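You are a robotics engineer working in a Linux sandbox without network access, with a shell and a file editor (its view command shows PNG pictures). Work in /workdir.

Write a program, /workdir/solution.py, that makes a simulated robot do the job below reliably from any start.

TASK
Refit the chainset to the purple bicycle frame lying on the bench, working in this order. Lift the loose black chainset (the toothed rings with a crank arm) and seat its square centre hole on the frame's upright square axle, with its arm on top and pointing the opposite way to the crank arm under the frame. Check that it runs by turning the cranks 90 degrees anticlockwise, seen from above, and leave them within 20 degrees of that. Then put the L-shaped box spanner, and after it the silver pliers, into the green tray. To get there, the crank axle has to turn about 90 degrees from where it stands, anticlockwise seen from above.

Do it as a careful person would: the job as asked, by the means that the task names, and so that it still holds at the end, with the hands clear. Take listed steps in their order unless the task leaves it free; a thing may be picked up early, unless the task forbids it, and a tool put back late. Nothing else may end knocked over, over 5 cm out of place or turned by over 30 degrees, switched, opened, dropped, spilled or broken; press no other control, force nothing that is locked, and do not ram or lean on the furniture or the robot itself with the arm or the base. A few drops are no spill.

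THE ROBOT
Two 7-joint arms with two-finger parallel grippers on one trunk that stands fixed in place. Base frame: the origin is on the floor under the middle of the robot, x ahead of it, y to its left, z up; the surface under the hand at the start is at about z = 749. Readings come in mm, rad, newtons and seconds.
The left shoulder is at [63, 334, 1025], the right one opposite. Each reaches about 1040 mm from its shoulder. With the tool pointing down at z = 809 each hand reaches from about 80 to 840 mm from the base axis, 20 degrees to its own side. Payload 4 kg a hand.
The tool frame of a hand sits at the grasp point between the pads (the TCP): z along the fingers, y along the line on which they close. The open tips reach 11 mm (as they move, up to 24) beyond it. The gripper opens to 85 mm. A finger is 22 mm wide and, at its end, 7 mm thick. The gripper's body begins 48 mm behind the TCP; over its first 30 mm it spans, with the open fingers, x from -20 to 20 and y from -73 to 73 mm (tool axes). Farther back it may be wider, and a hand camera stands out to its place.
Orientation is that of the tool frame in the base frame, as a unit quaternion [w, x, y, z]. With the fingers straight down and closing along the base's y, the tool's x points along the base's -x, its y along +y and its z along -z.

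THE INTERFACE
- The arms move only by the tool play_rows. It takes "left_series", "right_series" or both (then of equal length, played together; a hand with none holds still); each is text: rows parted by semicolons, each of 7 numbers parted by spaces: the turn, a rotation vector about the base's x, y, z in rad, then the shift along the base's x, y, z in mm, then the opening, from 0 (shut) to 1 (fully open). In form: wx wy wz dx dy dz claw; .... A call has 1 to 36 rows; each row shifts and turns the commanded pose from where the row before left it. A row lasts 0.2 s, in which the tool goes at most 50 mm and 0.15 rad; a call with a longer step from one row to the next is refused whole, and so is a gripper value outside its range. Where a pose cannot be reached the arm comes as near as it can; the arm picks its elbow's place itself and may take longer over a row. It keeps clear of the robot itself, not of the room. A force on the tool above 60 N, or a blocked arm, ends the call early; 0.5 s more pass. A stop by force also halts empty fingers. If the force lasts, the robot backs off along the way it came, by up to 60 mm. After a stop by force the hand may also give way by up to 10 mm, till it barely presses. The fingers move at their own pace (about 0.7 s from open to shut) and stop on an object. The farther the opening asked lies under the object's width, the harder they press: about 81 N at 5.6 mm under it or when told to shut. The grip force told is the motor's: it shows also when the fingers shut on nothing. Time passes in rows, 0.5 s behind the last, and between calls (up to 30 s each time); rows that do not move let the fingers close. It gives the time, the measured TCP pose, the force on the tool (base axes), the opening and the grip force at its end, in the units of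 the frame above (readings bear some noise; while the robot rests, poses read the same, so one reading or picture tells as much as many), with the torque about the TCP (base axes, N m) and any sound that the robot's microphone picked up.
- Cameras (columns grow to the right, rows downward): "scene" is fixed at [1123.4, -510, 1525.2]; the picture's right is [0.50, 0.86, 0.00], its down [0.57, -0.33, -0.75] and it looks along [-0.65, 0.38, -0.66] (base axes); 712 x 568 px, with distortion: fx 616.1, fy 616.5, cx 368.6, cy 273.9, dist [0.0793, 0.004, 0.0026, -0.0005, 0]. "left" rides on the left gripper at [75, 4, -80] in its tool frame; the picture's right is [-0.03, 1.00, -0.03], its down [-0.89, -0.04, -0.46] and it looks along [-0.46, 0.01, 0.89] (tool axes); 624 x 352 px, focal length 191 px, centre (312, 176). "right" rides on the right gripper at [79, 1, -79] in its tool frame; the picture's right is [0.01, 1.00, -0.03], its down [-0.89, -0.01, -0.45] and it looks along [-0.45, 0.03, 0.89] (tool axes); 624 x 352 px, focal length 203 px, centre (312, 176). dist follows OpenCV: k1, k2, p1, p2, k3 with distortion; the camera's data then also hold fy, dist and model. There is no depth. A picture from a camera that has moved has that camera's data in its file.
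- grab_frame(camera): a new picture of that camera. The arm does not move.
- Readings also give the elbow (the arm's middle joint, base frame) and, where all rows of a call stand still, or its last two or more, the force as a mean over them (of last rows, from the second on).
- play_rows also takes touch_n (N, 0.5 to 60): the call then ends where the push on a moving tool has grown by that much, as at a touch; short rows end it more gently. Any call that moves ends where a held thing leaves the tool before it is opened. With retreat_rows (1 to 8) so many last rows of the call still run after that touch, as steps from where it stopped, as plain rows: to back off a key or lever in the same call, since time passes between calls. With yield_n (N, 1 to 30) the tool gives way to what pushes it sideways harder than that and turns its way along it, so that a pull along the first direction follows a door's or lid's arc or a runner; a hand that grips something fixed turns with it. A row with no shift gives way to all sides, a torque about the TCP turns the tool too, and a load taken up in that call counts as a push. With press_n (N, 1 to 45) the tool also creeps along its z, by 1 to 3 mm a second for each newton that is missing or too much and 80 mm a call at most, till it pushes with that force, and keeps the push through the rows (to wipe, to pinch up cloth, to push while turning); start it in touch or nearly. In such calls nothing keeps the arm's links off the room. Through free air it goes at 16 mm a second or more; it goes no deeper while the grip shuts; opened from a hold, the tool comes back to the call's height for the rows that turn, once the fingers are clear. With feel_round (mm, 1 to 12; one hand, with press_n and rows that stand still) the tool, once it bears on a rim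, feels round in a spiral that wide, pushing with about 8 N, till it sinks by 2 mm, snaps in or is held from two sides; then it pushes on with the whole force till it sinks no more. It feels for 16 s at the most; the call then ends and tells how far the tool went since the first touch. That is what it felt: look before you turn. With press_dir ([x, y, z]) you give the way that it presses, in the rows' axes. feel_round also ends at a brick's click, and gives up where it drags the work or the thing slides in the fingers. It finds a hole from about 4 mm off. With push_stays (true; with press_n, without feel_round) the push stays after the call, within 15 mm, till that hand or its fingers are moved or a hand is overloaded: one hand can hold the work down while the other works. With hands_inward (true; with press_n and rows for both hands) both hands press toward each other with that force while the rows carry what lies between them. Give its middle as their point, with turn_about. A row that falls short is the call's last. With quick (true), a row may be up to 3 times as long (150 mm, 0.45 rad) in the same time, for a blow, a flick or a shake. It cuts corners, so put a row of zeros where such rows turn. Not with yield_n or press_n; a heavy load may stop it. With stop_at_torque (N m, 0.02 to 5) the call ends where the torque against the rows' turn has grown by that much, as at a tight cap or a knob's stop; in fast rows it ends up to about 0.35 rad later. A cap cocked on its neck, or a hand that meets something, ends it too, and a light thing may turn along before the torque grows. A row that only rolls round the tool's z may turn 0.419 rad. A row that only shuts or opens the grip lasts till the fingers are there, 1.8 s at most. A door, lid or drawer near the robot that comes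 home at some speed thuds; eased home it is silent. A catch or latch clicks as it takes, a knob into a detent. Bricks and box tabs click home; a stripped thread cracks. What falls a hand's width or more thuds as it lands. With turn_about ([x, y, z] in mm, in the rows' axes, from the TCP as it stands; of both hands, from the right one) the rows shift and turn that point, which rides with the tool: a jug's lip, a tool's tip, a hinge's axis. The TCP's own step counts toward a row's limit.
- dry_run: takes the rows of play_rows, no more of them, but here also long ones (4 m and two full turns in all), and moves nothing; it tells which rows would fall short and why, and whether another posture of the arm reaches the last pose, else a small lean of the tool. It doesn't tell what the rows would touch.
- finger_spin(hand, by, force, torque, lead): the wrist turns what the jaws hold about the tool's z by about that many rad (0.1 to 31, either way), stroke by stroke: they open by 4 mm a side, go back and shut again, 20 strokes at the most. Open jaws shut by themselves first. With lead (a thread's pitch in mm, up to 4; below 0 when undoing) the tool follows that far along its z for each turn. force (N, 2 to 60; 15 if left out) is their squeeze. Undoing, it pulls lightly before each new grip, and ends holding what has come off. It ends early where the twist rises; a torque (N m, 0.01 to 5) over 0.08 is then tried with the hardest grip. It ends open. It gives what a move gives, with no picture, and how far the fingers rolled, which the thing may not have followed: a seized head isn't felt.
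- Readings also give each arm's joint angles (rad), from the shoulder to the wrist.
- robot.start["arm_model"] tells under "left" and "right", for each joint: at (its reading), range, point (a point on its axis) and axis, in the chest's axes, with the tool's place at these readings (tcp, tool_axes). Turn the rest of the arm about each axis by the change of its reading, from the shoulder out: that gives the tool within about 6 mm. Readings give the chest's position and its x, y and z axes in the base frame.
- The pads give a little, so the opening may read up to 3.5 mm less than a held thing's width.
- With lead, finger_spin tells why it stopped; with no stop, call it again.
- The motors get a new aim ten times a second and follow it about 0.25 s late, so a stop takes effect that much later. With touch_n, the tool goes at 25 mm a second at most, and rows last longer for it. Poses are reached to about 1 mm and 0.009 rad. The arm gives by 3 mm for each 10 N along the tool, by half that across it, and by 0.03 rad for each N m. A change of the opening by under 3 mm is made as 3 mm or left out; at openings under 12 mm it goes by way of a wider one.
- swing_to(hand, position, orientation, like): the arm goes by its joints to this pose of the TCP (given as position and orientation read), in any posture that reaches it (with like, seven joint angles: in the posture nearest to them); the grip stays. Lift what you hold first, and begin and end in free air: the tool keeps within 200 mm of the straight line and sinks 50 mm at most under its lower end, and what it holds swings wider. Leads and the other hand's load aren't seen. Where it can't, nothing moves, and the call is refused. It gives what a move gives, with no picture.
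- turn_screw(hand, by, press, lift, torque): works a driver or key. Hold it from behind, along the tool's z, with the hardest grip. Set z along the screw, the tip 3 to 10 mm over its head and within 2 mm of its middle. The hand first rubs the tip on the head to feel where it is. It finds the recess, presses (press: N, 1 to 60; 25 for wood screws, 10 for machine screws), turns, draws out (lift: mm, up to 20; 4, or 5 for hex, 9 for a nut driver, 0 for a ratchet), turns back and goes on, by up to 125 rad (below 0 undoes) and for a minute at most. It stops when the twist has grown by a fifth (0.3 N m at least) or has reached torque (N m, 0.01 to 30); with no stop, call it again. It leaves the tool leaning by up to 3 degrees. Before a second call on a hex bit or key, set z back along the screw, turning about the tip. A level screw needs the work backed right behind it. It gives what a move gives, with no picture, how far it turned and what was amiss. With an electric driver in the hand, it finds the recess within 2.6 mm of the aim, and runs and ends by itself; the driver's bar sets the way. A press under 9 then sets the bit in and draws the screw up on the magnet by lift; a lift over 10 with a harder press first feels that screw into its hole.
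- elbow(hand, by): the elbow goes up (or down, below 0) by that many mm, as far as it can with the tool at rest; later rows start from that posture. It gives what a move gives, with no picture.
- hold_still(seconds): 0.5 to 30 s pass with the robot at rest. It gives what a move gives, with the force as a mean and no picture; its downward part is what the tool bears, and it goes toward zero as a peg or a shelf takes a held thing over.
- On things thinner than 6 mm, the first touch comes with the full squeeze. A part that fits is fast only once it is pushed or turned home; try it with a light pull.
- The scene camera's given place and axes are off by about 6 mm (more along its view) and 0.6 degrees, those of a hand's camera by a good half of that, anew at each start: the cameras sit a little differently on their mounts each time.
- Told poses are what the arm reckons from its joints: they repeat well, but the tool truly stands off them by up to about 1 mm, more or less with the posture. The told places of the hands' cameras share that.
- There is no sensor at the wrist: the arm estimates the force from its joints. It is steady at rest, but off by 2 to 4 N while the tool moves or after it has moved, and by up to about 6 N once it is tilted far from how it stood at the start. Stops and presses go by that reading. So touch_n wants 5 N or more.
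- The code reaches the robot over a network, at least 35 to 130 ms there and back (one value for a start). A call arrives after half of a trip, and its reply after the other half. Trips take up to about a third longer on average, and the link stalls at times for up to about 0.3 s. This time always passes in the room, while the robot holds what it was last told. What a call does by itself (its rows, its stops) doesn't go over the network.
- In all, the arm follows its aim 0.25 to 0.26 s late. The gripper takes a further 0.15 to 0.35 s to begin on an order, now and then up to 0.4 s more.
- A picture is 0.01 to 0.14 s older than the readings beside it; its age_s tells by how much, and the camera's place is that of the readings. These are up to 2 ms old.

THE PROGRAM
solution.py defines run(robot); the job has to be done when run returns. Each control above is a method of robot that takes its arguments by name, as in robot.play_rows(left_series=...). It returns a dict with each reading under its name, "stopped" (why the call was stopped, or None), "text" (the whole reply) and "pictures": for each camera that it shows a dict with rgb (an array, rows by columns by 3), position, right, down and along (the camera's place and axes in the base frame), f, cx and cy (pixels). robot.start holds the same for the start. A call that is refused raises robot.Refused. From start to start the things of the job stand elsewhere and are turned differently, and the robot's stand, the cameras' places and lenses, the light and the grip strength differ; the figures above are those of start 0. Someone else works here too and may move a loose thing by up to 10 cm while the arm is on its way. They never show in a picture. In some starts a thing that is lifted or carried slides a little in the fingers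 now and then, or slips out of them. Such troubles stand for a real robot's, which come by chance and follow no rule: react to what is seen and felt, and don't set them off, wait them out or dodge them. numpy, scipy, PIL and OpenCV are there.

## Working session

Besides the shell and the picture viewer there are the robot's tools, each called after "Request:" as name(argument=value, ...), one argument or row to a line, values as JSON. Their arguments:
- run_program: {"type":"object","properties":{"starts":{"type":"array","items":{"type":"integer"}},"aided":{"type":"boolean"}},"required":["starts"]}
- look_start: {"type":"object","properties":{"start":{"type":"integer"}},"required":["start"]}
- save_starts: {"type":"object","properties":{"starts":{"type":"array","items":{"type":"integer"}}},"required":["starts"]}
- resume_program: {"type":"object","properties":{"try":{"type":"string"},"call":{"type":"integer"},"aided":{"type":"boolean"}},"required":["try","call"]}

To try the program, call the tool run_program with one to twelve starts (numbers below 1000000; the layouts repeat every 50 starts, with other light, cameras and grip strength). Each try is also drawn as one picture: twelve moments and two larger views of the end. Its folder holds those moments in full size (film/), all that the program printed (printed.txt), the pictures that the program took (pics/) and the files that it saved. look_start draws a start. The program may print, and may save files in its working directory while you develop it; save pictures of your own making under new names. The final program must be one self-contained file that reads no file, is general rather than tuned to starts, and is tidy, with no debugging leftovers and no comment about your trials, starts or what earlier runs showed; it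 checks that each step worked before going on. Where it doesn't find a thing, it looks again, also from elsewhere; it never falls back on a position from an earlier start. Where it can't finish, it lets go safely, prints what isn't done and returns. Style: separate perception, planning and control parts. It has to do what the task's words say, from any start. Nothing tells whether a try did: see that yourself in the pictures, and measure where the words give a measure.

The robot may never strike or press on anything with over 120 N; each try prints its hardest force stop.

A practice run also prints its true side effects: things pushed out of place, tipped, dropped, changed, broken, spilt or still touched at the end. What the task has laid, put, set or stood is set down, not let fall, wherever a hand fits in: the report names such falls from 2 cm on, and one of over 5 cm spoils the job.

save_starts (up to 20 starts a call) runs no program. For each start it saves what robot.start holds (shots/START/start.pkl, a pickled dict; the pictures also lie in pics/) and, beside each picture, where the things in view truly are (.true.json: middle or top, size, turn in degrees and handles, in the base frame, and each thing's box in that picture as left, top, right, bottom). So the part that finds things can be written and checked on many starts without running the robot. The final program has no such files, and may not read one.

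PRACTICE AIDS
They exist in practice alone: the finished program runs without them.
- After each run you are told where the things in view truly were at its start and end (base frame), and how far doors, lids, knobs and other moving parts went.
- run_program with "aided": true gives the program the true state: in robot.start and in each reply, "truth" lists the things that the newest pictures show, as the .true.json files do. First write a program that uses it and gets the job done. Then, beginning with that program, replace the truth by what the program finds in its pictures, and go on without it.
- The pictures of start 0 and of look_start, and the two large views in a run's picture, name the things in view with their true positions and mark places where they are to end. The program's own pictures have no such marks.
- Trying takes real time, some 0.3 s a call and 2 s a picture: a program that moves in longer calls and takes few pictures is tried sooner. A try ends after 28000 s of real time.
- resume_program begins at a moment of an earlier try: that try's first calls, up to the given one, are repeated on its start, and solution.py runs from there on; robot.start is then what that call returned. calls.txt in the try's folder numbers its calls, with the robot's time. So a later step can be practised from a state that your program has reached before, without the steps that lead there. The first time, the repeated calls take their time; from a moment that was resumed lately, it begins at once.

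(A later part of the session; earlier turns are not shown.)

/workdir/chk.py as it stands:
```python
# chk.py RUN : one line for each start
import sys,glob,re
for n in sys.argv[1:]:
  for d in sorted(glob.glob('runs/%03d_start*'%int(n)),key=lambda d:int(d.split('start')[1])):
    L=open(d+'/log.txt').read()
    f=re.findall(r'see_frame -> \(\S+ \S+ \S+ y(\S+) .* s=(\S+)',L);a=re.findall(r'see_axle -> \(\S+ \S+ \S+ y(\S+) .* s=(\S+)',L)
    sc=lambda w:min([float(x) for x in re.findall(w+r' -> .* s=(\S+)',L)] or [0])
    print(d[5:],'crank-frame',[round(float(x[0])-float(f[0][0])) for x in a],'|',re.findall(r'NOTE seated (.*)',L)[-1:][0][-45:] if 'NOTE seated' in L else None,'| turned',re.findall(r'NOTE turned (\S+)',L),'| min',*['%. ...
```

Request:
run_program(
  starts=[133,134,135,136,137,138,139,151,153,159,160,161],
)

```text
start 133: the program ran to its end; ended at 192 s after 94 calls; force stops 0; side effects: none; picture: runs/033_start133/film.png
truly, at the start (base frame, mm): crank axle middle [698.0, -14.0, 823.0], turned to 0.1 degrees (shut 0.0, open 360.0); box spanner middle [332.0, -252.0, 768.0], turned -101.0 degrees; tool tray middle [518.0, 275.0, 776.0], turned -35.0 degrees; pliers middle [450.0, -233.0, 761.0], turned 10.0 degrees; pliers handle middle [445.0, -226.0, 761.0], turned to -0.0 degrees (shut -6.0, open 32.0); chainset middle [608.0, -243.0, 829.0], turned -95.0 degrees
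truly, at the end (base frame, mm): crank axle middle [743.0, 25.0, 823.0], turned to 95.1 degrees (shut 0.0, open 360.0); box spanner middle [499.0, 275.0, 772.0], turned -35.0 degrees; tool tray middle [518.0, 275.0, 776.0], turned -35.0 degrees; pliers middle [556.0, 275.0, 765.0], turned 58.0 degrees; derailleur cage middle [559.0, 541.0, 882.0], turned to -0.0 degrees (shut 0.0, open 70.0); pedal middle [380.0, -708.0, 767.0], turned 55.0 degrees; pedal platform middle [426.0, -740.0, 767.0], turned to 0.0 degrees (shut 0.0, open 360.0)
truly, parts that move: crank axle turns from 0 (shut) to 360 (open) degrees: 0.1 at the start, -0.3 to 95.1 on the way, 95.1 at the end; pliers handle turns from -6 (shut) to 32 (open) degrees: -0 at the start, -6 to -0 on the way, -6 at the end; pedal platform turns from 0 (shut) to 360 (open) degrees: 0 at the start, 0 to 0 on the way, 0 at the end; swing arm turns from 0 (shut) to 4 (open) degrees: -0 at the start, -0 to -0 on the way, -0 at the end; derailleur cage turns from 0 (shut) to 70 (open) degrees: -0 at the start, -0 to -0 on the way, -0 at the end; ninth length of chain turns from -100 (shut) to 100 (open) degrees: -0 at the start, -0 to -0 on the way, -0 at the end; tenth length of chain turns from -100 (shut) to 100 (open) degrees: -0 at the start, -0 to -0 on the way, -0 at the end; eighth length of chain turns from -100 (shut) to 100 (open) degrees: 0 at the start, 0 to 0 on the way, 0 at the end
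Done: getting the arms ready
Done: seating the chainset
Done: turning the cranks
Done: putting the box spanner into the tray
Done: putting the pliers into the tray

start 134: the program ran to its end; ended at 243 s after 117 calls; force stops 0; side effects: none; picture: runs/033_start134/film.png
truly, at the start (base frame, mm): crank axle middle [662.0, 101.0, 808.0], turned to 0.1 degrees (shut 0.0, open 360.0); box spanner middle [340.0, -193.0, 753.0], turned -91.0 degrees; tool tray middle [540.0, 283.0, 761.0], turned 175.0 degrees; pliers middle [453.0, -389.0, 746.0], turned 0.0 degrees; chainset middle [628.0, -120.0, 814.0], turned -111.0 degrees; pliers handle middle [449.0, -382.0, 746.0], turned to -0.0 degrees (shut -6.0, open 32.0); crank bolt middle [474.0, 51.0, 752.0], turned -83.0 degrees; duct tape middle [617.0, -180.0, 765.0], turned -107.0 degrees; swing arm middle [658.0, 383.0, 844.0], turned to -0.0 degrees (shut 0.0, open 4.0)
truly, at the end (base frame, mm): crank axle middle [701.0, 144.0, 808.0], turned to 91.6 degrees (shut 0.0, open 360.0); box spanner middle [493.0, 276.0, 757.0], turned -5.0 degrees; tool tray middle [540.0, 283.0, 761.0], turned 175.0 degrees; pliers middle [491.0, 320.0, 750.0], turned 74.0 degrees; derailleur cage middle [434.0, 626.0, 866.0], turned to -0.0 degrees (shut 0.0, open 70.0); swing arm middle [658.0, 383.0, 844.0], turned to -0.0 degrees (shut 0.0, open 4.0); pedal middle [506.0, -607.0, 752.0], turned 31.0 degrees; pedal platform middle [535.0, -654.0, 752.0], turned to 0.0 degrees (shut 0.0, open 360.0); spare pedal middle [367.0, -617.0, 752.0], turned -42.0 degrees; spare pedal platform middle [329.0, -658.0, 752.0], turned to 0.0 degrees (shut 0.0, open 360.0); grease brush middle [623.0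, -705.0, 747.0], turned -110.0 degrees
truly, parts that move: crank axle turns from 0 (shut) to 360 (open) degrees: 0.1 at the start, 0.1 to 91.6 on the way, 91.6 at the end; pliers handle turns from -6 (shut) to 32 (open) degrees: -0 at the start, -6 to -0 on the way, -6 at the end; swing arm turns from 0 (shut) to 4 (open) degrees: -0 at the start, -0 to -0 on the way, -0 at the end; pedal platform turns from 0 (shut) to 360 (open) degrees: 0 at the start, 0 to 0 on the way, 0 at the end; spare pedal platform turns from 0 (shut) to 360 (open) degrees: 0 at the start, 0 to 0 on the way, 0 at the end; derailleur cage turns from 0 (shut) to 70 (open) degrees: -0 at the start, -0 to -0 on the way, -0 at the end; ninth length of chain turns from -100 (shut) to 100 (open) degrees: -0 at the start, -0 to -0 on the way, -0 at the end; tenth length of chain turns from -100 (shut) to 100 (open) degrees: -0 at the start, -0 to -0 on the way, -0 at the end
Done: getting the arms ready
Done: seating the chainset
Done: turning the cranks
Done: putting the box spanner into the tray
Done: putting the pliers into the tray

start 135: the program ran to its end; ended at 264 s after 128 calls; force stops 0; side effects: none; picture: runs/033_start135/film.png
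truly, at the start (base frame, mm): crank axle middle [649.0, 168.0, 817.0], turned to 4.5 degrees (shut 0.0, open 360.0); box spanner middle [346.0, -150.0, 762.0], turned -87.0 degrees; tool tray middle [462.0, 270.0, 770.0], turned -158.0 degrees; pliers middle [436.0, -433.0, 755.0], turned -41.0 degrees; crank bolt middle [465.0, 103.0, 761.0], turned -88.0 degrees; chainset middle [599.0, -30.0, 823.0], turned -87.0 degrees; swing arm middle [621.0, 449.0, 853.0], turned to -0.0 degrees (shut 0.0, open 4.0); duct tape middle [605.0, -105.0, 774.0], turned -82.0 degrees
truly, at the end (base frame, mm): crank axle middle [680.0, 218.0, 817.0], turned to 97.9 degrees (shut 0.0, open 360.0); box spanner middle [422.0, 254.0, 766.0], turned -4.0 degrees; tool tray middle [462.0, 270.0, 770.0], turned -158.0 degrees; pliers middle [461.0, 306.0, 759.0], turned 115.0 degrees; derailleur cage middle [380.0, 675.0, 875.0], turned to -0.0 degrees (shut 0.0, open 70.0); swing arm middle [620.0, 449.0, 853.0], turned to -0.0 degrees (shut 0.0, open 4.0); pedal middle [566.0, -594.0, 761.0], turned 18.0 degrees; pedal platform middle [582.0, -646.0, 761.0], turned to 0.0 degrees (shut 0.0, open 360.0); spare pedal middle [392.0, -613.0, 761.0], turned -38.0 degrees; spare pedal platform middle [358.0, -657.0, 761.0], turned to 0.0 degrees (shut 0.0, open 360.0); grease brush middle [680.0, -556.0, 756.0], turned -99.0 degrees; chainset middle [602.0, 198.0, 934.0], turned 15.0 degrees; rack bolt middle [490.0, -778.0, 758.0], turned -81.0 degrees; rack bolt middle [533.0, -777.0, 758.0], turned -69.0 degrees
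truly, parts that move: crank axle turns from 0 (shut) to 360 (open) degrees: 4.5 at the start, 4.5 to 97.9 on the way, 97.9 at the end; swing arm turns from 0 (shut) to 4 (open) degrees: -0 at the start, -0 to -0 on the way, -0 at the end; pedal platform turns from 0 (shut) to 360 (open) degrees: 0 at the start, 0 to 0 on the way, 0 at the end; pliers handle turns from -6 (shut) to 32 (open) degrees: -0 at the start, -6 to -0 on the way, -6 at the end; spare pedal platform turns from 0 (shut) to 360 (open) degrees: 0 at the start, 0 to 0 on the way, 0 at the end; eighth length of chain turns from -100 (shut) to 100 (open) degrees: 0 at the start, 0 to 0 on the way, 0 at the end; seventh length of chain turns from -100 (shut) to 100 (open) degrees: 0 at the start, 0 to 0 on the way, 0 at the end; sixth length of chain turns from -100 (shut) to 100 (open) degrees: -0 at the start, -0 to -0 on the way, -0 at the end
Done: getting the arms ready
Done: seating the chainset
Done: turning the cranks
Done: putting the box spanner into the tray
Setback: the left arm stopped: stopped in row 6 (left hand): the held thing left the tool; the commanded pose is now the measured one
Done: putting the pliers into the tray

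start 136: the program ran to its end; ended at 227 s after 110 calls; force stops 0; side effects: none; picture: runs/033_start136/film.png
truly, at the start (base frame, mm): crank axle middle [743.0, 44.0, 823.0], turned to 0.1 degrees (shut 0.0, open 360.0); box spanner middle [381.0, -200.0, 768.0], turned -98.0 degrees; tool tray middle [595.0, 238.0, 776.0], turned -28.0 degrees; pliers middle [366.0, -446.0, 761.0], turned -98.0 degrees; chainset middle [633.0, -170.0, 829.0], turned -78.0 degrees; crank bolt middle [553.0, 25.0, 767.0], turned -96.0 degrees; duct tape middle [648.0, -226.0, 780.0], turned -79.0 degrees; pliers handle middle [375.0, -444.0, 761.0], turned to 0.0 degrees (shut -6.0, open 32.0)
truly, at the end (base frame, mm): crank axle middle [787.0, 82.0, 823.0], turned to 92.2 degrees (shut 0.0, open 360.0); box spanner middle [560.0, 205.0, 772.0], turned 164.0 degrees; tool tray middle [595.0, 238.0, 776.0], turned -28.0 degrees; pliers middle [572.0, 280.0, 765.0], turned -116.0 degrees; derailleur cage middle [592.0, 597.0, 881.0], turned to -0.0 degrees (shut 0.0, open 70.0); pedal middle [451.0, -694.0, 767.0], turned 3.0 degrees; grease brush middle [591.0, -685.0, 762.0], turned -33.0 degrees; spare pedal middle [342.0, -628.0, 767.0], turned -50.0 degrees; pedal platform middle [454.0, -750.0, 767.0], turned to 0.0 degrees (shut 0.0, open 360.0); spare pedal platform middle [299.0, -664.0, 767.0], turned to 0.0 degrees (shut 0.0, open 360.0); bearing cone middle [713.0, -592.0, 762.0], turned -75.0 degrees
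truly, parts that move: crank axle turns from 0 (shut) to 360 (open) degrees: 0.1 at the start, 0.1 to 92.2 on the way, 92.2 at the end; pliers handle turns from -6 (shut) to 32 (open) degrees: 0 at the start, -6 to 0 on the way, -6 at the end; pedal platform turns from 0 (shut) to 360 (open) degrees: 0 at the start, 0 to 0 on the way, 0 at the end; spare pedal platform turns from 0 (shut) to 360 (open) degrees: 0 at the start, 0 to 0 on the way, 0 at the end; swing arm turns from 0 (shut) to 4 (open) degrees: -0 at the start, -0 to -0 on the way, -0 at the end; derailleur cage turns from 0 (shut) to 70 (open) degrees: -0 at the start, -0 to -0 on the way, -0 at the end; eighth length of chain turns from -100 (shut) to 100 (open) degrees: 0 at the start, 0 to 0 on the way, 0 at the end; seventh length of chain turns from -100 (shut) to 100 (open) degrees: 0 at the start, 0 to 0 on the way, 0 at the end
Done: getting the arms ready
Done: seating the chainset
Done: turning the cranks
Done: putting the box spanner into the tray
Done: putting the pliers into the tray

start 137: the program ran to its end; ended at 255 s after 128 calls; force stops 0; side effects: none; picture: runs/033_start137/film.png
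truly, at the start (base frame, mm): crank axle middle [743.0, 74.0, 827.0], turned to 4.5 degrees (shut 0.0, open 360.0); box spanner middle [408.0, -210.0, 772.0], turned -93.0 degrees; tool tray middle [477.0, 297.0, 780.0], turned 129.0 degrees; pliers middle [456.0, -401.0, 765.0], turned 120.0 degrees; chainset middle [660.0, -124.0, 833.0], turned -104.0 degrees; crank bolt middle [540.0, 32.0, 771.0], turned -89.0 degrees; duct tape middle [650.0, -195.0, 784.0], turned -103.0 degrees; pliers handle middle [452.0, -408.0, 765.0], turned to -0.0 degrees (shut -6.0, open 32.0); swing arm middle [744.0, 356.0, 863.0], turned to -0.0 degrees (shut 0.0, open 4.0)
truly, at the end (base frame, mm): crank axle middle [779.0, 121.0, 827.0], turned to 99.4 degrees (shut 0.0, open 360.0); box spanner middle [467.0, 294.0, 776.0], turned -51.0 degrees; tool tray middle [477.0, 297.0, 780.0], turned 129.0 degrees; pliers middle [515.0, 291.0, 769.0], turned 41.0 degrees; spare pedal middle [411.0, -602.0, 771.0], turned -42.0 degrees; pedal middle [540.0, -675.0, 771.0], turned 35.0 degrees; spare pedal platform middle [374.0, -644.0, 771.0], turned to 0.0 degrees (shut 0.0, open 360.0); pedal platform middle [572.0, -720.0, 771.0], turned to 0.0 degrees (shut 0.0, open 360.0); swing arm middle [744.0, 355.0, 863.0], turned to -0.0 degrees (shut 0.0, open 4.0)
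truly, parts that move: crank axle turns from 0 (shut) to 360 (open) degrees: 4.5 at the start, 4.5 to 99.4 on the way, 99.4 at the end; pliers handle turns from -6 (shut) to 32 (open) degrees: -0 at the start, -6 to -0 on the way, -6 at the end; swing arm turns from 0 (shut) to 4 (open) degrees: -0 at the start, -0 to -0 on the way, -0 at the end; spare pedal platform turns from 0 (shut) to 360 (open) degrees: 0 at the start, 0 to 0 on the way, 0 at the end; pedal platform turns from 0 (shut) to 360 (open) degrees: 0 at the start, 0 to 0 on the way, 0 at the end; derailleur cage turns from 0 (shut) to 70 (open) degrees: -0 at the start, -0 to -0 on the way, -0 at the end; eighth length of chain turns from -100 (shut) to 100 (open) degrees: 0 at the start, 0 to 0 on the way, 0 at the end; seventh length of chain turns from -100 (shut) to 100 (open) degrees: 0 at the start, 0 to 0 on the way, 0 at the end
Done: getting the arms ready
Done: seating the chainset
Done: turning the cranks
Done: putting the box spanner into the tray
Setback: the left arm stopped: stopped in row 5 (left hand): the held thing left the tool; the commanded pose is now the measured one
Done: putting the pliers into the tray

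start 138: the program ran to its end; ended at 257 s after 118 calls; force stops 0; side effects: none; picture: runs/033_start138/film.png
truly, at the start (base frame, mm): crank axle middle [664.0, 48.0, 821.0], turned to 4.5 degrees (shut 0.0, open 360.0); box spanner middle [314.0, -218.0, 766.0], turned -97.0 degrees; tool tray middle [501.0, 243.0, 773.0], turned -52.0 degrees; pliers middle [532.0, -420.0, 758.0], turned 43.0 degrees; chainset middle [603.0, -149.0, 827.0], turned -101.0 degrees; duct tape middle [595.0, -224.0, 777.0], turned -99.0 degrees; crank bolt middle [460.0, 2.0, 765.0], turned -87.0 degrees; pliers handle middle [524.0, -417.0, 759.0], turned to -0.0 degrees (shut -6.0, open 32.0); swing arm middle [681.0, 329.0, 856.0], turned to -0.0 degrees (shut 0.0, open 4.0)
truly, at the end (base frame, mm): crank axle middle [703.0, 91.0, 821.0], turned to 97.4 degrees (shut 0.0, open 360.0); box spanner middle [494.0, 236.0, 770.0], turned -51.0 degrees; tool tray middle [501.0, 243.0, 773.0], turned -52.0 degrees; pliers middle [541.0, 234.0, 762.0], turned 41.0 degrees; pedal platform middle [420.0, -673.0, 764.0], turned to 0.0 degrees (shut 0.0, open 360.0); pedal middle [379.0, -635.0, 764.0], turned 47.0 degrees; grease brush middle [567.0, -670.0, 759.0], turned -86.0 degrees; swing arm middle [681.0, 329.0, 856.0], turned to -0.0 degrees (shut 0.0, open 4.0); bearing cone middle [666.0, -601.0, 760.0], turned -70.0 degrees; spare pedal middle [324.0, -615.0, 764.0], turned 3.0 degrees; spare pedal platform middle [327.0, -671.0, 764.0], turned to 0.0 degrees (shut 0.0, open 360.0)
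truly, parts that move: crank axle turns from 0 (shut) to 360 (open) degrees: 4.5 at the start, 4.5 to 97.4 on the way, 97.4 at the end; pliers handle turns from -6 (shut) to 32 (open) degrees: -0 at the start, -6 to -0 on the way, -6 at the end; swing arm turns from 0 (shut) to 4 (open) degrees: -0 at the start, -0 to -0 on the way, -0 at the end; pedal platform turns from 0 (shut) to 360 (open) degrees: 0 at the start, 0 to 0 on the way, 0 at the end; spare pedal platform turns from 0 (shut) to 360 (open) degrees: 0 at the start, 0 to 0 on the way, 0 at the end; derailleur cage turns from 0 (shut) to 70 (open) degrees: -0 at the start, -0 to -0 on the way, -0 at the end; ninth length of chain turns from -100 (shut) to 100 (open) degrees: -0 at the start, -0 to -0 on the way, -0 at the end; tenth length of chain turns from -100 (shut) to 100 (open) degrees: -0 at the start, -0 to -0 on the way, -0 at the end
Done: getting the arms ready
Done: seating the chainset
Done: turning the cranks
Done: putting the box spanner into the tray
Done: putting the pliers into the tray

start 139: the program ran to its end; ended at 269 s after 135 calls; force stops 0; side effects: none; picture: runs/033_start139/film.png
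truly, at the start (base frame, mm): crank axle middle [710.0, -50.0, 816.0], turned to -0.0 degrees (shut 0.0, open 360.0); box spanner middle [345.0, -290.0, 761.0], turned -100.0 degrees; tool tray middle [509.0, 359.0, 768.0], turned 95.0 degrees; pliers middle [456.0, -609.0, 753.0], turned -23.0 degrees; chainset middle [617.0, -246.0, 822.0], turned -98.0 degrees; duct tape middle [622.0, -317.0, 772.0], turned -96.0 degrees; crank bolt middle [506.0, -78.0, 760.0], turned -94.0 degrees; pliers handle middle [455.0, -600.0, 753.0], turned to -0.0 degrees (shut -6.0, open 32.0)
truly, at the end (base frame, mm): crank axle middle [756.0, -11.0, 816.0], turned to 93.3 degrees (shut 0.0, open 360.0); box spanner middle [499.0, 330.0, 765.0], turned -85.0 degrees; tool tray middle [510.0, 359.0, 768.0], turned 95.0 degrees; pliers middle [543.0, 305.0, 757.0], turned 1.0 degrees; derailleur cage middle [571.0, 506.0, 874.0], turned to -0.0 degrees (shut 0.0, open 70.0); spare pedal middle [365.0, -715.0, 759.0], turned -8.0 degrees; pedal middle [442.0, -762.0, 759.0], turned 6.0 degrees; bearing cone middle [671.0, -686.0, 755.0], turned -69.0 degrees
truly, parts that move: crank axle turns from 0 (shut) to 360 (open) degrees: -0 at the start, -0 to 93.3 on the way, 93.3 at the end; pliers handle turns from -6 (shut) to 32 (open) degrees: -0 at the start, -6 to -0 on the way, -6 at the end; swing arm turns from 0 (shut) to 4 (open) degrees: -0 at the start, -0 to -0 on the way, -0 at the end; derailleur cage turns from 0 (shut) to 70 (open) degrees: -0 at the start, -0 to -0 on the way, -0 at the end; ninth length of chain turns from -100 (shut) to 100 (open) degrees: -0 at the start, -0 to -0 on the way, -0 at the end; tenth length of chain turns from -100 (shut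) to 100 (open) degrees: -0 at the start, -0 to -0 on the way, -0 at the end; eighth length of chain turns from -100 (shut) to 100 (open) degrees: 0 at the start, 0 to 0 on the way, 0 at the end; spanner jaw slides from 0 (shut) to 43 (open) mm: 9.7 at the start, 9.7 to 9.7 on the way, 9.7 at the end
Done: getting the arms ready
Done: seating the chainset
Done: turning the cranks
Done: putting the box spanner into the tray
Setback: the right arm stopped: stopped in row 26 (right hand): the held thing left the tool; the commanded pose is now the measured one
Done: putting the pliers into the tray

start 151: the program ran to its end; ended at 258 s after 126 calls; force stops 0; side effects: none; picture: runs/033_start151/film.png
truly, at the start (base frame, mm): crank axle middle [707.0, 142.0, 825.0], turned to 4.5 degrees (shut 0.0, open 360.0); box spanner middle [380.0, -151.0, 770.0], turned -91.0 degrees; tool tray middle [428.0, 519.0, 778.0], turned -74.0 degrees; pliers middle [395.0, -386.0, 763.0], turned 134.0 degrees; crank bolt middle [511.0, 91.0, 769.0], turned -93.0 degrees
truly, at the end (base frame, mm): crank axle middle [742.0, 188.0, 825.0], turned to 97.2 degrees (shut 0.0, open 360.0); box spanner middle [422.0, 508.0, 774.0], turned -74.0 degrees; tool tray middle [428.0, 519.0, 778.0], turned -74.0 degrees; pliers middle [463.0, 489.0, 767.0], turned -162.0 degrees; derailleur cage middle [479.0, 668.0, 884.0], turned to -0.0 degrees (shut 0.0, open 70.0); swing arm middle [701.0, 423.0, 861.0], turned to -0.0 degrees (shut 0.0, open 4.0); pedal middle [498.0, -550.0, 769.0], turned -2.0 degrees; pedal platform middle [496.0, -606.0, 769.0], turned to 0.0 degrees (shut 0.0, open 360.0); spare pedal middle [415.0, -560.0, 769.0], turned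 4.0 degrees; pliers handle middle [467.0, 483.0, 767.0], turned to -6.0 degrees (shut -6.0, open 32.0); spare pedal platform middle [418.0, -616.0, 769.0], turned to 0.0 degrees (shut 0.0, open 360.0); grease brush middle [627.0, -677.0, 764.0], turned -33.0 degrees; rack bolt middle [487.0, -768.0, 766.0], turned -122.0 degrees; rack bolt middle [526.0, -788.0, 766.0], turned -110.0 degrees
truly, parts that move: crank axle turns from 0 (shut) to 360 (open) degrees: 4.5 at the start, 4.5 to 97.2 on the way, 97.2 at the end; pedal platform turns from 0 (shut) to 360 (open) degrees: 0 at the start, 0 to 0 on the way, 0 at the end; spare pedal platform turns from 0 (shut) to 360 (open) degrees: 0 at the start, 0 to 0 on the way, 0 at the end; pliers handle turns from -6 (shut) to 32 (open) degrees: -0 at the start, -6 to -0 on the way, -6 at the end; swing arm turns from 0 (shut) to 4 (open) degrees: -0 at the start, -0 to -0 on the way, -0 at the end; eighth length of chain turns from -100 (shut) to 100 (open) degrees: 0 at the start, 0 to 0 on the way, 0 at the end; ninth length of chain turns from -100 (shut) to 100 (open) degrees: -0 at the start, -0 to -0 on the way, -0 at the end; tenth length of chain turns from -100 (shut) to 100 (open) degrees: -0 at the start, -0 to -0 on the way, -0 at the end
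Done: getting the arms ready
Done: seating the chainset
Done: turning the cranks
Setback: the fingers shut to 0 mm, which does not fit the thing
Done: putting the box spanner into the tray
Done: putting the pliers into the tray

start 153: the program ran to its end; ended at 243 s after 117 calls; force stops 0; side effects: none; picture: runs/033_start153/film.png
truly, at the start (base frame, mm): crank axle middle [742.0, 58.0, 810.0], turned to 4.5 degrees (shut 0.0, open 360.0); box spanner middle [408.0, -226.0, 755.0], turned -93.0 degrees; tool tray middle [504.0, 176.0, 762.0], turned -168.0 degrees; pliers middle [595.0, -471.0, 747.0], turned -80.0 degrees; chainset middle [687.0, -150.0, 816.0], turned -94.0 degrees; crank bolt middle [539.0, 1.0, 754.0], turned -93.0 degrees; duct tape middle [682.0, -220.0, 766.0], turned -94.0 degrees
truly, at the end (base frame, mm): crank axle middle [779.0, 104.0, 809.0], turned to 98.3 degrees (shut 0.0, open 360.0); box spanner middle [498.0, 186.0, 759.0], turned -168.0 degrees; tool tray middle [504.0, 176.0, 762.0], turned -168.0 degrees; pliers middle [472.0, 145.0, 751.0], turned 105.0 degrees; derailleur cage middle [529.0, 590.0, 868.0], turned to -0.0 degrees (shut 0.0, open 70.0); pedal middle [489.0, -673.0, 753.0], turned 11.0 degrees; spare pedal middle [419.0, -643.0, 753.0], turned -42.0 degrees; pedal platform middle [500.0, -728.0, 753.0], turned to 0.0 degrees (shut 0.0, open 360.0); spare pedal platform middle [382.0, -684.0, 753.0], turned to 0.0 degrees (shut 0.0, open 360.0); swing arm middle [744.0, 340.0, 845.0], turned to -0.0 degrees (shut 0.0, open 4.0)
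truly, parts that move: crank axle turns from 0 (shut) to 360 (open) degrees: 4.5 at the start, 4.5 to 98.4 on the way, 98.3 at the end; pliers handle turns from -6 (shut) to 32 (open) degrees: -0 at the start, -6 to -0 on the way, -6 at the end; pedal platform turns from 0 (shut) to 360 (open) degrees: 0 at the start, 0 to 0 on the way, 0 at the end; spare pedal platform turns from 0 (shut) to 360 (open) degrees: 0 at the start, 0 to 0 on the way, 0 at the end; swing arm turns from 0 (shut) to 4 (open) degrees: -0 at the start, -0 to -0 on the way, -0 at the end; derailleur cage turns from 0 (shut) to 70 (open) degrees: -0 at the start, -0 to -0 on the way, -0 at the end; ninth length of chain turns from -100 (shut) to 100 (open) degrees: -0 at the start, -0 to -0 on the way, -0 at the end; tenth length of chain turns from -100 (shut) to 100 (open) degrees: -0 at the start, -0 to -0 on the way, -0 at the end
Done: getting the arms ready
Done: seating the chainset
Done: turning the cranks
Done: putting the box spanner into the tray
Setback: the right arm stopped: stopped in row 4 (right hand): the held thing left the tool; the commanded pose is now the measured one
Done: putting the pliers into the tray

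start 159: the program ran to its end; ended at 324 s after 150 calls; force stops 0; side effects: none; picture: runs/033_start159/film.png
truly, at the start (base frame, mm): crank axle middle [650.0, -7.0, 815.0], turned to 4.5 degrees (shut 0.0, open 360.0); box spanner middle [286.0, -252.0, 760.0], turned -100.0 degrees; tool tray middle [470.0, 205.0, 767.0], turned 150.0 degrees; pliers middle [341.0, -563.0, 752.0], turned 45.0 degrees; chainset middle [558.0, -200.0, 821.0], turned -94.0 degrees; duct tape middle [547.0, -266.0, 771.0], turned -98.0 degrees; crank bolt middle [444.0, -47.0, 759.0], turned -90.0 degrees; pliers handle middle [332.0, -560.0, 753.0], turned to -0.0 degrees (shut -6.0, open 32.0)
truly, at the end (base frame, mm): crank axle middle [693.0, 35.0, 815.0], turned to 96.0 degrees (shut 0.0, open 360.0); box spanner middle [454.0, 204.0, 764.0], turned -31.0 degrees; tool tray middle [470.0, 205.0, 767.0], turned 150.0 degrees; pliers middle [510.0, 206.0, 756.0], turned 61.0 degrees; derailleur cage middle [500.0, 548.0, 873.0], turned to -0.0 degrees (shut 0.0, open 70.0); pedal middle [340.0, -660.0, 758.0], turned 22.0 degrees; bearing cone middle [662.0, -646.0, 754.0], turned 56.0 degrees; pedal platform middle [361.0, -711.0, 758.0], turned to 0.0 degrees (shut 0.0, open 360.0)
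truly, parts that move: crank axle turns from 0 (shut) to 360 (open) degrees: 4.5 at the start, 4.5 to 96 on the way, 96 at the end; pliers handle turns from -6 (shut) to 32 (open) degrees: -0 at the start, -6 to -0 on the way, -6 at the end; pedal platform turns from 0 (shut) to 360 (open) degrees: 0 at the start, 0 to 0 on the way, 0 at the end; swing arm turns from 0 (shut) to 4 (open) degrees: -0 at the start, -0 to -0 on the way, -0 at the end; derailleur cage turns from 0 (shut) to 70 (open) degrees: -0 at the start, -0 to -0 on the way, -0 at the end; ninth length of chain turns from -100 (shut) to 100 (open) degrees: -0 at the start, -0 to -0 on the way, -0 at the end; tenth length of chain turns from -100 (shut) to 100 (open) degrees: -0 at the start, -0 to -0 on the way, -0 at the end; eighth length of chain turns from -100 (shut) to 100 (open) degrees: 0 at the start, 0 to 0 on the way, 0 at the end
Done: getting the arms ready
Done: seating the chainset
Done: turning the cranks
Setback: the left arm stopped: stopped in row 6 (left hand): the held thing left the tool; the commanded pose is now the measured one
Setback: the left arm stopped: stopped in row 10 (left hand): the held thing left the tool; the commanded pose is now the measured one
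Done: putting the box spanner into the tray
Setback: the right arm stopped: stopped in row 8 (right hand): the held thing left the tool; the commanded pose is now the measured one
Done: putting the pliers into the tray

start 160: the program ran to its end; ended at 260 s after 129 calls; force stops 0; side effects: none; picture: runs/033_start160/film.png
truly, at the start (base frame, mm): crank axle middle [648.0, 24.0, 820.0], turned to 0.0 degrees (shut 0.0, open 360.0); box spanner middle [310.0, -252.0, 762.0], turned -95.0 degrees; tool tray middle [483.0, 264.0, 770.0], turned -11.0 degrees; pliers middle [500.0, -500.0, 755.0], turned 119.0 degrees; chainset middle [613.0, -178.0, 823.0], turned -95.0 degrees; duct tape middle [596.0, -241.0, 774.0], turned -94.0 degrees; crank bolt middle [449.0, -9.0, 761.0], turned -94.0 degrees; swing arm middle [660.0, 306.0, 857.0], turned to -0.0 degrees (shut 0.0, open 4.0); pliers handle middle [495.0, -507.0, 755.0], turned to -0.0 degrees (shut -6.0, open 32.0)
truly, at the end (base frame, mm): crank axle middle [690.0, 67.0, 820.0], turned to 92.1 degrees (shut 0.0, open 360.0); box spanner middle [467.0, 218.0, 766.0], turned -19.0 degrees; tool tray middle [485.0, 265.0, 770.0], turned -11.0 degrees; pliers middle [457.0, 307.0, 759.0], turned 82.0 degrees; derailleur cage middle [453.0, 563.0, 882.0], turned to -0.0 degrees (shut 0.0, open 70.0); pedal middle [410.0, -679.0, 761.0], turned 56.0 degrees; swing arm middle [662.0, 307.0, 857.0], turned to -0.0 degrees (shut 0.0, open 4.0); pedal platform middle [456.0, -710.0, 761.0], turned to 0.0 degrees (shut 0.0, open 360.0)
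truly, parts that move: crank axle turns from 0 (shut) to 360 (open) degrees: 0 at the start, 0 to 92.1 on the way, 92.1 at the end; swing arm turns from 0 (shut) to 4 (open) degrees: -0 at the start, -0 to -0 on the way, -0 at the end; pliers handle turns from -6 (shut) to 32 (open) degrees: -0 at the start, -6 to -0 on the way, -6 at the end; pedal platform turns from 0 (shut) to 360 (open) degrees: 0 at the start, 0 to 0 on the way, 0 at the end; derailleur cage turns from 0 (shut) to 70 (open) degrees: -0 at the start, -0 to -0 on the way, -0 at the end; fourth length of chain turns from -100 (shut) to 100 (open) degrees: 0 at the start, 0 to 0 on the way, 0 at the end; sixth length of chain turns from -100 (shut) to 100 (open) degrees: -0 at the start, -0 to -0 on the way, -0 at the end; ninth length of chain turns from -100 (shut) to 100 (open) degrees: -0 at the start, -0 to -0 on the way, -0 at the end
Done: getting the arms ready
Done: seating the chainset
Done: turning the cranks
Setback: the left arm stopped: stopped in row 10 (left hand): the held thing left the tool; the commanded pose is now the measured one
Done: putting the box spanner into the tray
Done: putting the pliers into the tray

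start 161: the program ran to its end; ended at 267 s after 133 calls; force stops 0; side effects: none; picture: runs/033_start161/film.png
truly, at the start (base frame, mm): crank axle middle [652.0, 110.0, 814.0], turned to 4.5 degrees (shut 0.0, open 360.0); box spanner middle [342.0, -201.0, 759.0], turned -89.0 degrees; tool tray middle [385.0, 197.0, 767.0], turned 11.0 degrees; pliers middle [540.0, -343.0, 752.0], turned -69.0 degrees; chainset middle [614.0, -97.0, 820.0], turned -80.0 degrees; crank bolt middle [456.0, 43.0, 758.0], turned -84.0 degrees; duct tape middle [622.0, -155.0, 771.0], turned -84.0 degrees; swing arm middle [630.0, 391.0, 850.0], turned to -0.0 degrees (shut 0.0, open 4.0); pliers handle middle [546.0, -336.0, 752.0], turned to -0.0 degrees (shut -6.0, open 32.0)
truly, at the end (base frame, mm): crank axle middle [685.0, 159.0, 814.0], turned to 97.6 degrees (shut 0.0, open 360.0); box spanner middle [371.0, 206.0, 763.0], turned -168.0 degrees; tool tray middle [385.0, 197.0, 767.0], turned 11.0 degrees; pliers middle [335.0, 162.0, 756.0], turned 100.0 degrees; derailleur cage middle [395.0, 623.0, 873.0], turned to -0.0 degrees (shut 0.0, open 70.0); swing arm middle [630.0, 391.0, 850.0], turned to -0.0 degrees (shut 0.0, open 4.0); pedal middle [540.0, -583.0, 758.0], turned -37.0 degrees; pedal platform middle [507.0, -627.0, 758.0], turned to 0.0 degrees (shut 0.0, open 360.0); spare pedal middle [412.0, -623.0, 758.0], turned -43.0 degrees; spare pedal platform middle [373.0, -663.0, 758.0], turned to 0.0 degrees (shut 0.0, open 360.0); bicycle chain middle [693.0, 599.0, 751.0], turned -85.0 degrees; grease brush middle [657.0, -700.0, 753.0], turned -123.0 degrees
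truly, parts that move: crank axle turns from 0 (shut) to 360 (open) degrees: 4.5 at the start, 4.5 to 97.6 on the way, 97.6 at the end; swing arm turns from 0 (shut) to 4 (open) degrees: -0 at the start, -0 to -0 on the way, -0 at the end; pliers handle turns from -6 (shut) to 32 (open) degrees: -0 at the start, -6 to -0 on the way, -6 at the end; pedal platform turns from 0 (shut) to 360 (open) degrees: 0 at the start, 0 to 0 on the way, 0 at the end; spare pedal platform turns from 0 (shut) to 360 (open) degrees: 0 at the start, 0 to 0 on the way, 0 at the end; eighth length of chain turns from -100 (shut) to 100 (open) degrees: 0 at the start, 0 to 0 on the way, 0 at the end; seventh length of chain turns from -100 (shut) to 100 (open) degrees: 0 at the start, 0 to 0 on the way, 0 at the end; ninth length of chain turns from -100 (shut) to 100 (open) degrees: -0 at the start, -0 to -0 on the way, -0 at the end
Done: getting the arms ready
Done: seating the chainset
Done: turning the cranks
Done: putting the box spanner into the tray
Setback: the right arm stopped: stopped in row 4 (right hand): the held thing left the tool; the commanded pose is now the measured one
Setback: the right arm stopped: stopped in row 5 (right hand): the held thing left the tool; the commanded pose is now the measured one
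Done: putting the pliers into the tray
```

```bash
cd /workdir; python3 chk.py 33; grep -l Traceback runs/03[1-3]*/log.txt; cat src/b_shapes.py; python3 -m pyflakes --version; python3 -m pycodestyle --version
```

```text
033_start133 crank-frame [-95] | snap [-0.1 -0.2  0.8] | turned ['94.47'] | min 0.57 0.90 0.90 0.66 0.72 0.84 0.74 0.84 | 2nd touch 0
033_start134 crank-frame [-94] | snap [0.1 0.1 1.8] | turned ['90.04'] | min 0.55 0.97 0.90 0.74 0.92 0.81 0.88 0.88 | 2nd touch 0
033_start135 crank-frame [-89] | snap [-0.2 -0.6 -1.1] | turned ['92.48'] | min 0.43 0.94 0.88 0.82 0.96 0.55 0.81 0.77 | 2nd touch 0
033_start136 crank-frame [-94] | snap [-0.1 -0.2  0.1] | turned ['90.72'] | min 0.50 0.97 0.97 0.79 0.82 0.86 0.87 0.83 | 2nd touch 0
033_start137 crank-frame [-89] | snap [-0.   0.2  0.6] | turned ['93.92'] | min 0.45 0.93 0.95 0.78 0.71 0.82 0.85 0.65 | 2nd touch 0
033_start138 crank-frame [-90] |  [ 0.  -0.2  2.3] | turned ['92.27'] | min 0.48 0.92 0.90 0.76 0.94 0.67 0.78 0.62 | 2nd touch 0
033_start139 crank-frame [-94] | snap [1.7 1.  1.6] | turned ['91.73'] | min 0.50 0.94 0.82 0.69 0.99 0.63 0.77 0.82 | 2nd touch 0
033_start151 crank-frame [-89] | snap [-0.1 -0.1 -0.2] | turned ['91.48'] | min 0.50 0.94 0.98 0.84 0.94 0.97 0.79 0.91 | 2nd touch 1
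033_start153 crank-frame [-90] |  [ 0.3 -0.4  2. ] | turned ['92.49'] | min 0.50 0.93 0.92 0.79 0.55 0.93 0.85 0.74 | 2nd touch 0
033_start159 crank-frame [-92] | snap [1.7 1.5 0.1] | turned ['91.40'] | min 0.49 0.92 0.96 0.77 0.81 0.77 0.84 0.82 | 2nd touch 0
033_start160 crank-frame [-95] | snap [1.2 1.4 0.1] | turned ['92.07'] | min 0.47 0.84 0.94 0.75 0.71 0.37 0.78 0.81 | 2nd touch 0
033_start161 crank-frame [-90] | snap [ 0.3 -0.7  0.9] | turned ['92.11'] | min 0.44 0.93 0.96 0.83 0.74 0.55 0.86 0.64 | 2nd touch 0
# ======================================================================================
# Shapes: what the things look like from above, each in its own frame
# ======================================================================================

# A stretch of outline: points, and normals that point to the side where `channel` is higher.
# An edge that is not `signed` may have either side brighter, as on polished steel.
Edge = namedtuple("Edge", "points normals channel signed")
# A shape's parts are edges. Where less than `least_shown` of one is in view, the lack scores as `unseen`.
# A plain shape, which much else resembles, has a `weight` under 1 and so has to fit better.
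Shape = namedtuple("Shape", "parts reach least_shown unseen weight")


def circle(radius, z, angles, centre=(0.0, 0.0)):
    normals = np.array([direction(a) for a in angles])
    return normals * radius + [centre[0], centre[1], z], normals


def line(corners, spacing):
    """Even samples along a polyline of (x, y, z, ...) rows, with normals to its right."""
    corners = np.array(corners, float)
    steps = np.diff(corners[:, :2], axis=0)
    marks = np.r_[0.0, np.cumsum(np.linalg.norm(steps, axis=1))]
    count = max(1, round(marks[-1] / spacing))
    along = (np.arange(count) + 0.5) * marks[-1] / count
    samples = np.stack([np.interp(along, marks, column) for column in corners.T], axis=1)
    normals = [direction(bearing(steps[k - 1]) - 90.0) for k in np.searchsorted(marks, along)]
    return samples, np.array(normals)


def joined(*outlines):
    return tuple(np.vstack(arrays) for arrays in zip(*outlines))


def tube(spine, spacing):
    """Both sides of a tube whose spine is a list of (x, y, z, radius)."""
    samples, normals = line(spine, spacing)
    return joined(*[(samples[:, :3] + side * normals * samples[:, 3:], side * normals)
                    for side in (1, -1)])


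def rectangle(half_x, half_y, z, corner, spacing):
    sides = []
    for angle, out, half in zip((0, 90, 180, 270), (half_x, half_y) * 2, (half_y, half_x) * 2):
        side = line([(out, corner - half, z), (out, half - corner, z)], spacing)
        sides.append([array @ about_z(angle).T for array in side])
    return joined(*sides)


def mirrored(outline):
    return tuple(array * [1, -1, 1] for array in outline)


def darker(outline):
    return Edge(outline[0], outline[1], "light", True)


def richer(outline, channel):
    return Edge(outline[0], -outline[1], channel, True)


def steel(outline):
    return richer(outline, "cool")


def either(outline):
    return Edge(outline[0], outline[1], "light", False)


def together(*edges):
    return Edge(*joined(*[edge[:2] for edge in edges]), *edges[0][2:])


def balls(*spines):
    """Spheres, as rows of (x, y, z, radius), that fill tubes with these spines."""
    return np.vstack([np.linspace(a, b, 2 + int(np.linalg.norm(np.subtract(a, b)) / 14))
                      for spine in spines for a, b in zip(spine, spine[1:])])


def placed(spheres, pose):
    return np.c_[pose.apply(spheres[:, :3]), spheres[:, 3]]


def shape(least_shown=0.45, weight=1.0, **parts):
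    reach = max(np.linalg.norm(edge.points[:, :2], axis=1).max() for edge in parts.values())
    return Shape(parts, reach, least_shown, 0.0, weight)


# The frame, from the middle of the axle's top. The x axis points away from the bench's edge.
AXLE_HEIGHT = 190.0
FRAME_TUBES = {
    "down": [(30, -9, -77, 18), (125, -48, -77, 28), (400, -167, -77, 28)],
    "link": [(20, 18, -80, 15), (176, 145, -80, 15)],
    "seat": [(286, -80, -77, 18), (310, 50, -77, 20), (301, 180, -77, 20)],
    "upper_stay": [(30, 68, -60, 11), (-5, 125, -58, 12), (-31, 200, -55, 12), (-83, 385, -55, 10)],
}
FRAME_EXTRAS = [
    [(30, 68, -110, 12), (-25, 170, -140, 12), (-70, 300, -165, 12), (-108, 430, -180, 14)],
    [(176, 145, -62, 12), (-85, 445, -55, 14), (-140, 496, -42, 22), (-208, 532, -50, 28)],
    [(-150, 490, -42, 22), (-200, 495, -45, 26), (-204, 452, -62, 26)],
    [(-7, 337, -39, 6), (-30, 490, -35, 6), (-100, 545, -35, 6), (-172, 528, -37, 14)],
    [(0, 0, -170, 24), (0, 0, -20, 24)],
]
FRAME = shape(**{name: richer(tube(spine, 14), "purple") for name, spine in FRAME_TUBES.items()})
FRAME_BODY = balls(*FRAME_TUBES.values(), *FRAME_EXTRAS)

# The axle's square end, and the crank under the frame, whose arm is a little askew to the flat that faces x.
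AXLE = shape(end=together(darker(rectangle(4.0, 4.0, 0, 0.8, 0.9)), richer(rectangle(5.75, 5.75, 0, 1.2, 1.3), "light")),
             cup=either(circle(22.5, -35.1, range(0, 360, 12))))
LOWER_CRANK_SIDES = tube([(60, 4.7, -151, 13), (146, 11.5, -149, 10.5)], 5)
LOWER_CRANK = shape(0.9, shade=darker(LOWER_CRANK_SIDES), hue=steel(LOWER_CRANK_SIDES))
LOWER_CRANK_BODY = balls([(0, 0, -158, 18), (163, 13, -153, 15)])

# The chainset, from the middle of the hub's top, with x along its arm.
HUB_WIDTH = 36.0
HUB_DEPTH = 33.0
RING_FACE_DEPTH = 9.0
RING_RADIUS = 101.3
CRANK_ARM = [(102, 0, 5, 13.5), (128, 0, 8, 12.6), (156, 0, 10, 11.5)]
CRANK_LENGTH = 170.0
STUD_ANGLES = (59.2, 131.2, 203.2, 275.2)


def studs(pitch_radius, z, radius):
    return joined(*[circle(radius, z, range(0, 360, 45), pitch_radius * direction(angle))
                    for angle in STUD_ANGLES])


GAP_ANGLES = [a for a in range(20, 335, 4) if min(abs(a - s) for s in STUD_ANGLES) > 6]
RING = shape(guard=darker(circle(RING_RADIUS, -11.0, range(16, 345, 4))),
             gap=richer(circle(92.4, -15.6, GAP_ANGLES), "light"))
BOLTS = richer(studs(87.2, -7.15, 3.57), "light")
RIVETS = richer(studs(48.1, -11.2, 2.28), "light")
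CHAINSET_FAR = shape(**RING.parts, bolts=BOLTS, rivets=RIVETS, arm=darker(joined(
    tube(CRANK_ARM, 4), circle(15.0, 12, range(-110, 111, 20), (CRANK_LENGTH, 0)))))
CLOSE_PARTS = {"ring": together(*RING.parts.values()), "studs": together(BOLTS, RIVETS)}
CHAINSET_NEAR = shape(0.25, **CLOSE_PARTS, hole=either(rectangle(6.13, 6.13, 0, 1.2, 1.0)))
CHAINSET_SEATED = shape(0.25, **CLOSE_PARTS, bore=darker(rectangle(4.0, 4.0, -1.5, 0.8, 0.9)))
CHAINSET_BODY = balls([(0, 0, -15, 18), (CRANK_LENGTH, 0, 5, 16)],
                      [(*(91 * direction(a))[:2], -15, 11) for a in range(0, 361, 15)],
                      [(*(55 * direction(a))[:2], -20, 14) for a in range(0, 361, 30)])

# The tray and the tools, from the surface that they lie on, with x along them.
TRAY_HALF = np.array([170.0, 85.0])
TRAY_HEIGHT = 40.0
TRAY_FLOOR = 3.0
TRAY_WALL = 6.0
TRAY = shape(rim=richer(rectangle(*TRAY_HALF, TRAY_HEIGHT - 2, 12, 7), "green"))
LONG_SIDES = tube([(end * (TRAY_HALF[0] - 20), 0, TRAY_HEIGHT - 2, TRAY_HALF[1]) for end in (-1, 1)], 5)
TRAY_NEAR = shape(0.3, hue=richer(LONG_SIDES, "green"), shade=darker(LONG_SIDES))

PLIERS_HANDLE = tube([(-126, 16.4, 5, 4.5), (-110, 18.2, 5, 4.5), (-92, 17.9, 5, 4.5),
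                      (-72, 13.8, 5, 4.5), (-50, 7.5, 5, 4.5)], 6)
PLIERS_NECK = line([(-13, 5, 5), (-31, 7, 5), (-50, 12, 5)], 5)
PLIERS_JAW = line([(62, 6.5, 8), (58, 9.5, 8), (46.5, 14.3, 8), (31, 17.6, 8), (16, 16.9, 8),
                   (2, 12.2, 8), (-5, 11, 8), (-10, 6.5, 8)], 4)
PLIERS_PIVOT = np.array([3.0, 0.0, 0.0])


def pliers(opened):
    """The pliers with their joint opened by so many degrees more than in the outlines."""
    def swung(outline, angle):
        return (outline[0] - PLIERS_PIVOT) @ about_z(angle).T + PLIERS_PIVOT, outline[1] @ about_z(angle).T

    handle, jaw = swung(joined(PLIERS_HANDLE, PLIERS_NECK), -opened / 2), swung(PLIERS_JAW, opened / 2)
    return shape(left=steel(handle), right=steel(mirrored(handle)), head=steel(joined(jaw, mirrored(jaw))))


PLIERS_ON_EDGE = shape(weight=0.84, sides=steel(tube([(-126, 0, 18, 6.4), (-25, 0, 18, 5.2), (60, 0, 18, 6)], 6)),
                       tip=steel(line([(62, -3, 18), (62, 3, 18)], 2)),
                       butt=steel(line([(-128, 4, 18), (-128, -4, 18)], 2)))
PLIERS_FLAT = [pliers(opened) for opened in sorted(range(-6, 34, 3), key=abs)]

SPANNER_OUTLINES = {
    "shaft": tube([(-58, 0, 15, 7), (80, 0, 15, 7)], 7),
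    "socket": joined(tube([(88, 0, 15, 10.5), (112, 0, 15, 10.5)], 5),
                     line([(116, -7, 15), (116, 7, 15)], 3)),
    "bend": tube([(-60, 0, 16, 7), (-68, 2, 16, 7), (-75, 7, 16, 7), (-78, 15, 16, 7),
                  (-79, 30, 17, 7)], 5),
    "leg": joined(tube([(-79, 34, 18, 9.5), (-79, 48, 18, 9.5)], 4),
                  line([(-73, 52, 18), (-85, 52, 18)], 3)),
}
SPANNER = shape(**{name: steel(part) for name, part in SPANNER_OUTLINES.items()})
SPANNER_FLIPPED = shape(**{name: steel(mirrored(part)) for name, part in SPANNER_OUTLINES.items()})
SPANNER_LEG_UP = [shape(weight=0.92, shaft=steel(tube([(-58, 0, 11, 7), (80, 0, 11, 7)], 7)),
                        socket=SPANNER.parts["socket"], leg=steel(circle(11.5, 52, range(60, 301, 20), (-83, lean))),
                        mouth=darker(circle(7.5, 52, range(0, 360, 30), (-83, lean)))) for lean in (18, -18)]

# `holds` are the places along a tool where the fingers may take it; it balances at the first.
# `squeezed` is the shape that it takes in the fingers, if it doesn't stay as it lay.
Tool = namedtuple("Tool", "name shapes holds squeezed")
BOX_SPANNER = Tool("box spanner", [SPANNER, SPANNER_FLIPPED, *SPANNER_LEG_UP], (0.0, 30.0, -25.0), None)
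SILVER_PLIERS = Tool("pliers", PLIERS_FLAT + [PLIERS_ON_EDGE], (-20.0, 3.0, -42.0), PLIERS_FLAT[0])


def on_green(tool):
    """A tool as it looks on the tray's floor."""
    def paled(model):
        return model._replace(parts={name: edge._replace(channel="pale") if edge.channel == "cool" else edge
                                     for name, edge in model.parts.items()})

    return tool._replace(shapes=[paled(model) for model in tool.shapes])


def outline_points(model):
    return np.vstack([edge.points for edge in model.parts.values()])


def width_at(model, hold):
    x, y, _ = outline_points(model).T
    return 2 * np.abs(y[np.abs(x - hold) < 12]).max()


def tool_body(model):
    points = outline_points(model)[::3]
    return np.c_[points, np.full(len(points), 4.0)]


# The hand, a little open, in the tool frame: fingers, wrist, camera and the camera's bracket.
FINGERTIPS = np.array([(0, 23, 10, 12), (0, -23, 10, 12)], float)
HAND_BODY = np.vstack([FINGERTIPS] + [
    [(0, side * 26, -12, 14), (0, side * 38, -38, 22), (0, side * 42, -66, 26),
     (55, side * 25, -170, 28)] for side in (1, -1)] + [
    [(0, 0, z, 47) for z in range(-95, -320, -30)], [(70, 0, -85, 25), (50, 0, -120, 25)]])


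def fingertip_reach(opening):
    """How far the fingertips stand beyond the TCP; they swing forward as they close."""
    return np.sqrt(57.15 ** 2 - (opening / 2 - 5.3) ** 2) - 33.15


def gripper_blocks(opening):
    """Convex blocks, as corner points in the tool frame, that cover the gripper."""
    half, tip = opening / 2, fingertip_reach(opening)
    sections = [[(14, half - 2, half + 12, tip + 2), (14, half - 2, half + 14, tip - 42)],
                [(16, half - 2, half + 20, tip - 40), (21, half - 6, half + 32, tip - 66)],
                [(21, half - 6, half + 32, tip - 64), (21, 0, 70, -100)],
                [(34, 0, 40, -62), (38, 0, 42, -90)]]
    return [np.array([(sx * x, side * y, z) for x, inner, outer, z in block
                      for sx in (1, -1) for y in (inner, outer)])
            for block in sections for side in (1, -1)]
python3.13: No module named pyflakes
python3.13: No module named pycodestyle
```

```bash
cd /workdir; for d in runs/03[1-3]*; do n=$(grep -c "snap" $d/log.txt); if [ $n -eq 0 ]; then echo "== $d no snap"; grep -n -A9 "NOTE seated" $d/log.txt | cut -c1-170; fi; done; cat runs/033_start160/printed.txt; ls runs/033_start160
```

```text
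== runs/031_start100 no snap
54:NOTE seated  [ 0.3 -0.4  2.8]
55-42 t86 play_ r n2  (687.8 75.9 957.5 y54.6 t46.6) op52.4 F[0.1, -0.3, 0.4] q[9, 45, -27, 80, -14, 17, 44]  
56-43 t88 play_ r n2  (687.8 75.8 957.3 y54.6 t46.6) op35.5 F[0.2, -0.4, 0.5] q[9, 45, -27, 80, -14, 17, 44]  
57-44 t90 play_ r n9  (687.9 75.9 957.4 y54.6 t46.1) op35.5 F[-1.0, -2.4, -18.0] q[10, 45, -26, 80, -14, 18, 44]  
58-45 t93 play_ r n9  (688.0 76.0 957.4 y54.5 t45.9) op35.5 F[-3.3, -4.5, -0.2] q[10, 45, -26, 79, -14, 19, 43]  
59-46 t96 play_ r n2  (688.0 75.8 956.5 y54.4 t45.9) op52.4 F[1.2, 0.8, 0.2] q[10, 45, -26, 80, -14, 19, 43]  
60-47 t97 play_ r n4  (687.5 75.0 1047.3 y54.5 t45.9) op52.0 F[0.4, -1.3, -1.5] q[12, 38, -23, 72, -13, 31, 38]  
61-48 t99 play_ r n2  (687.5 74.9 1047.2 y54.5 t45.9) op85.2 F[0.4, -1.3, -1.5] q[12, 38, -23, 72, -13, 31, 38]  
62-PRINT Done: seating the chainset
63-    plan_hub_grip -> [left (3.5 -0.0 17.9 y180.0 t34.0)]  0.1s
== runs/031_start116 no snap
54:NOTE seated  [ 0.2 -0.4  2.8]
55-42 t81 play_ r n2  (682.2 105.9 963.3 y53.0 t48.4) op52.4 F[2.6, -0.5, 1.8] q[15, 44, -24, 81, -14, 13, 39]  
56-43 t83 play_ r n2  (681.1 106.3 963.3 y53.0 t48.4) op35.6 F[2.1, 0.5, 3.1] q[15, 44, -24, 81, -14, 13, 39]  
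57-44 t86 play_ r n9  (681.4 106.6 963.7 y53.1 t48.1) op35.6 F[4.6, 2.9, -13.0] q[15, 44, -23, 81, -14, 13, 39]  
58-45 t88 play_ r n9  (681.3 106.4 963.5 y53.0 t48.3) op35.6 F[1.1, 2.0, 3.1] q[15, 44, -24, 81, -14, 13, 39]  
59-46 t89 play_ r n2  (681.6 105.6 963.8 y53.2 t48.6) op51.5 F[1.8, -0.6, 2.8] q[15, 44, -24, 81, -14, 12, 39]  
60-47 t91 play_ r n4  (681.7 106.2 1053.4 y53.3 t48.6) op51.5 F[1.5, 1.0, 2.1] q[17, 37, -20, 74, -13, 25, 34]  
61-48 t92 play_ r n2  (681.7 106.1 1053.4 y53.3 t48.6) op85.2 F[1.5, 0.9, 2.1] q[17, 37, -20, 74, -13, 25, 34]  
62-PRINT Done: seating the chainset
63-    plan_hub_grip -> [left (3.5 -0.0 17.9 y180.0 t34.0)]  0.1s
Done: getting the arms ready
Done: seating the chainset
Done: turning the cranks
Setback: the left arm stopped: stopped in row 10 (left hand): the held thing left the tool; the commanded pose is now the measured one
Done: putting the box spanner into the tray
Done: putting the pliers into the tray
args.pkl
calls.txt
film
film.png
log.txt
pics
printed.txt
rec.pkl
solution.py
```

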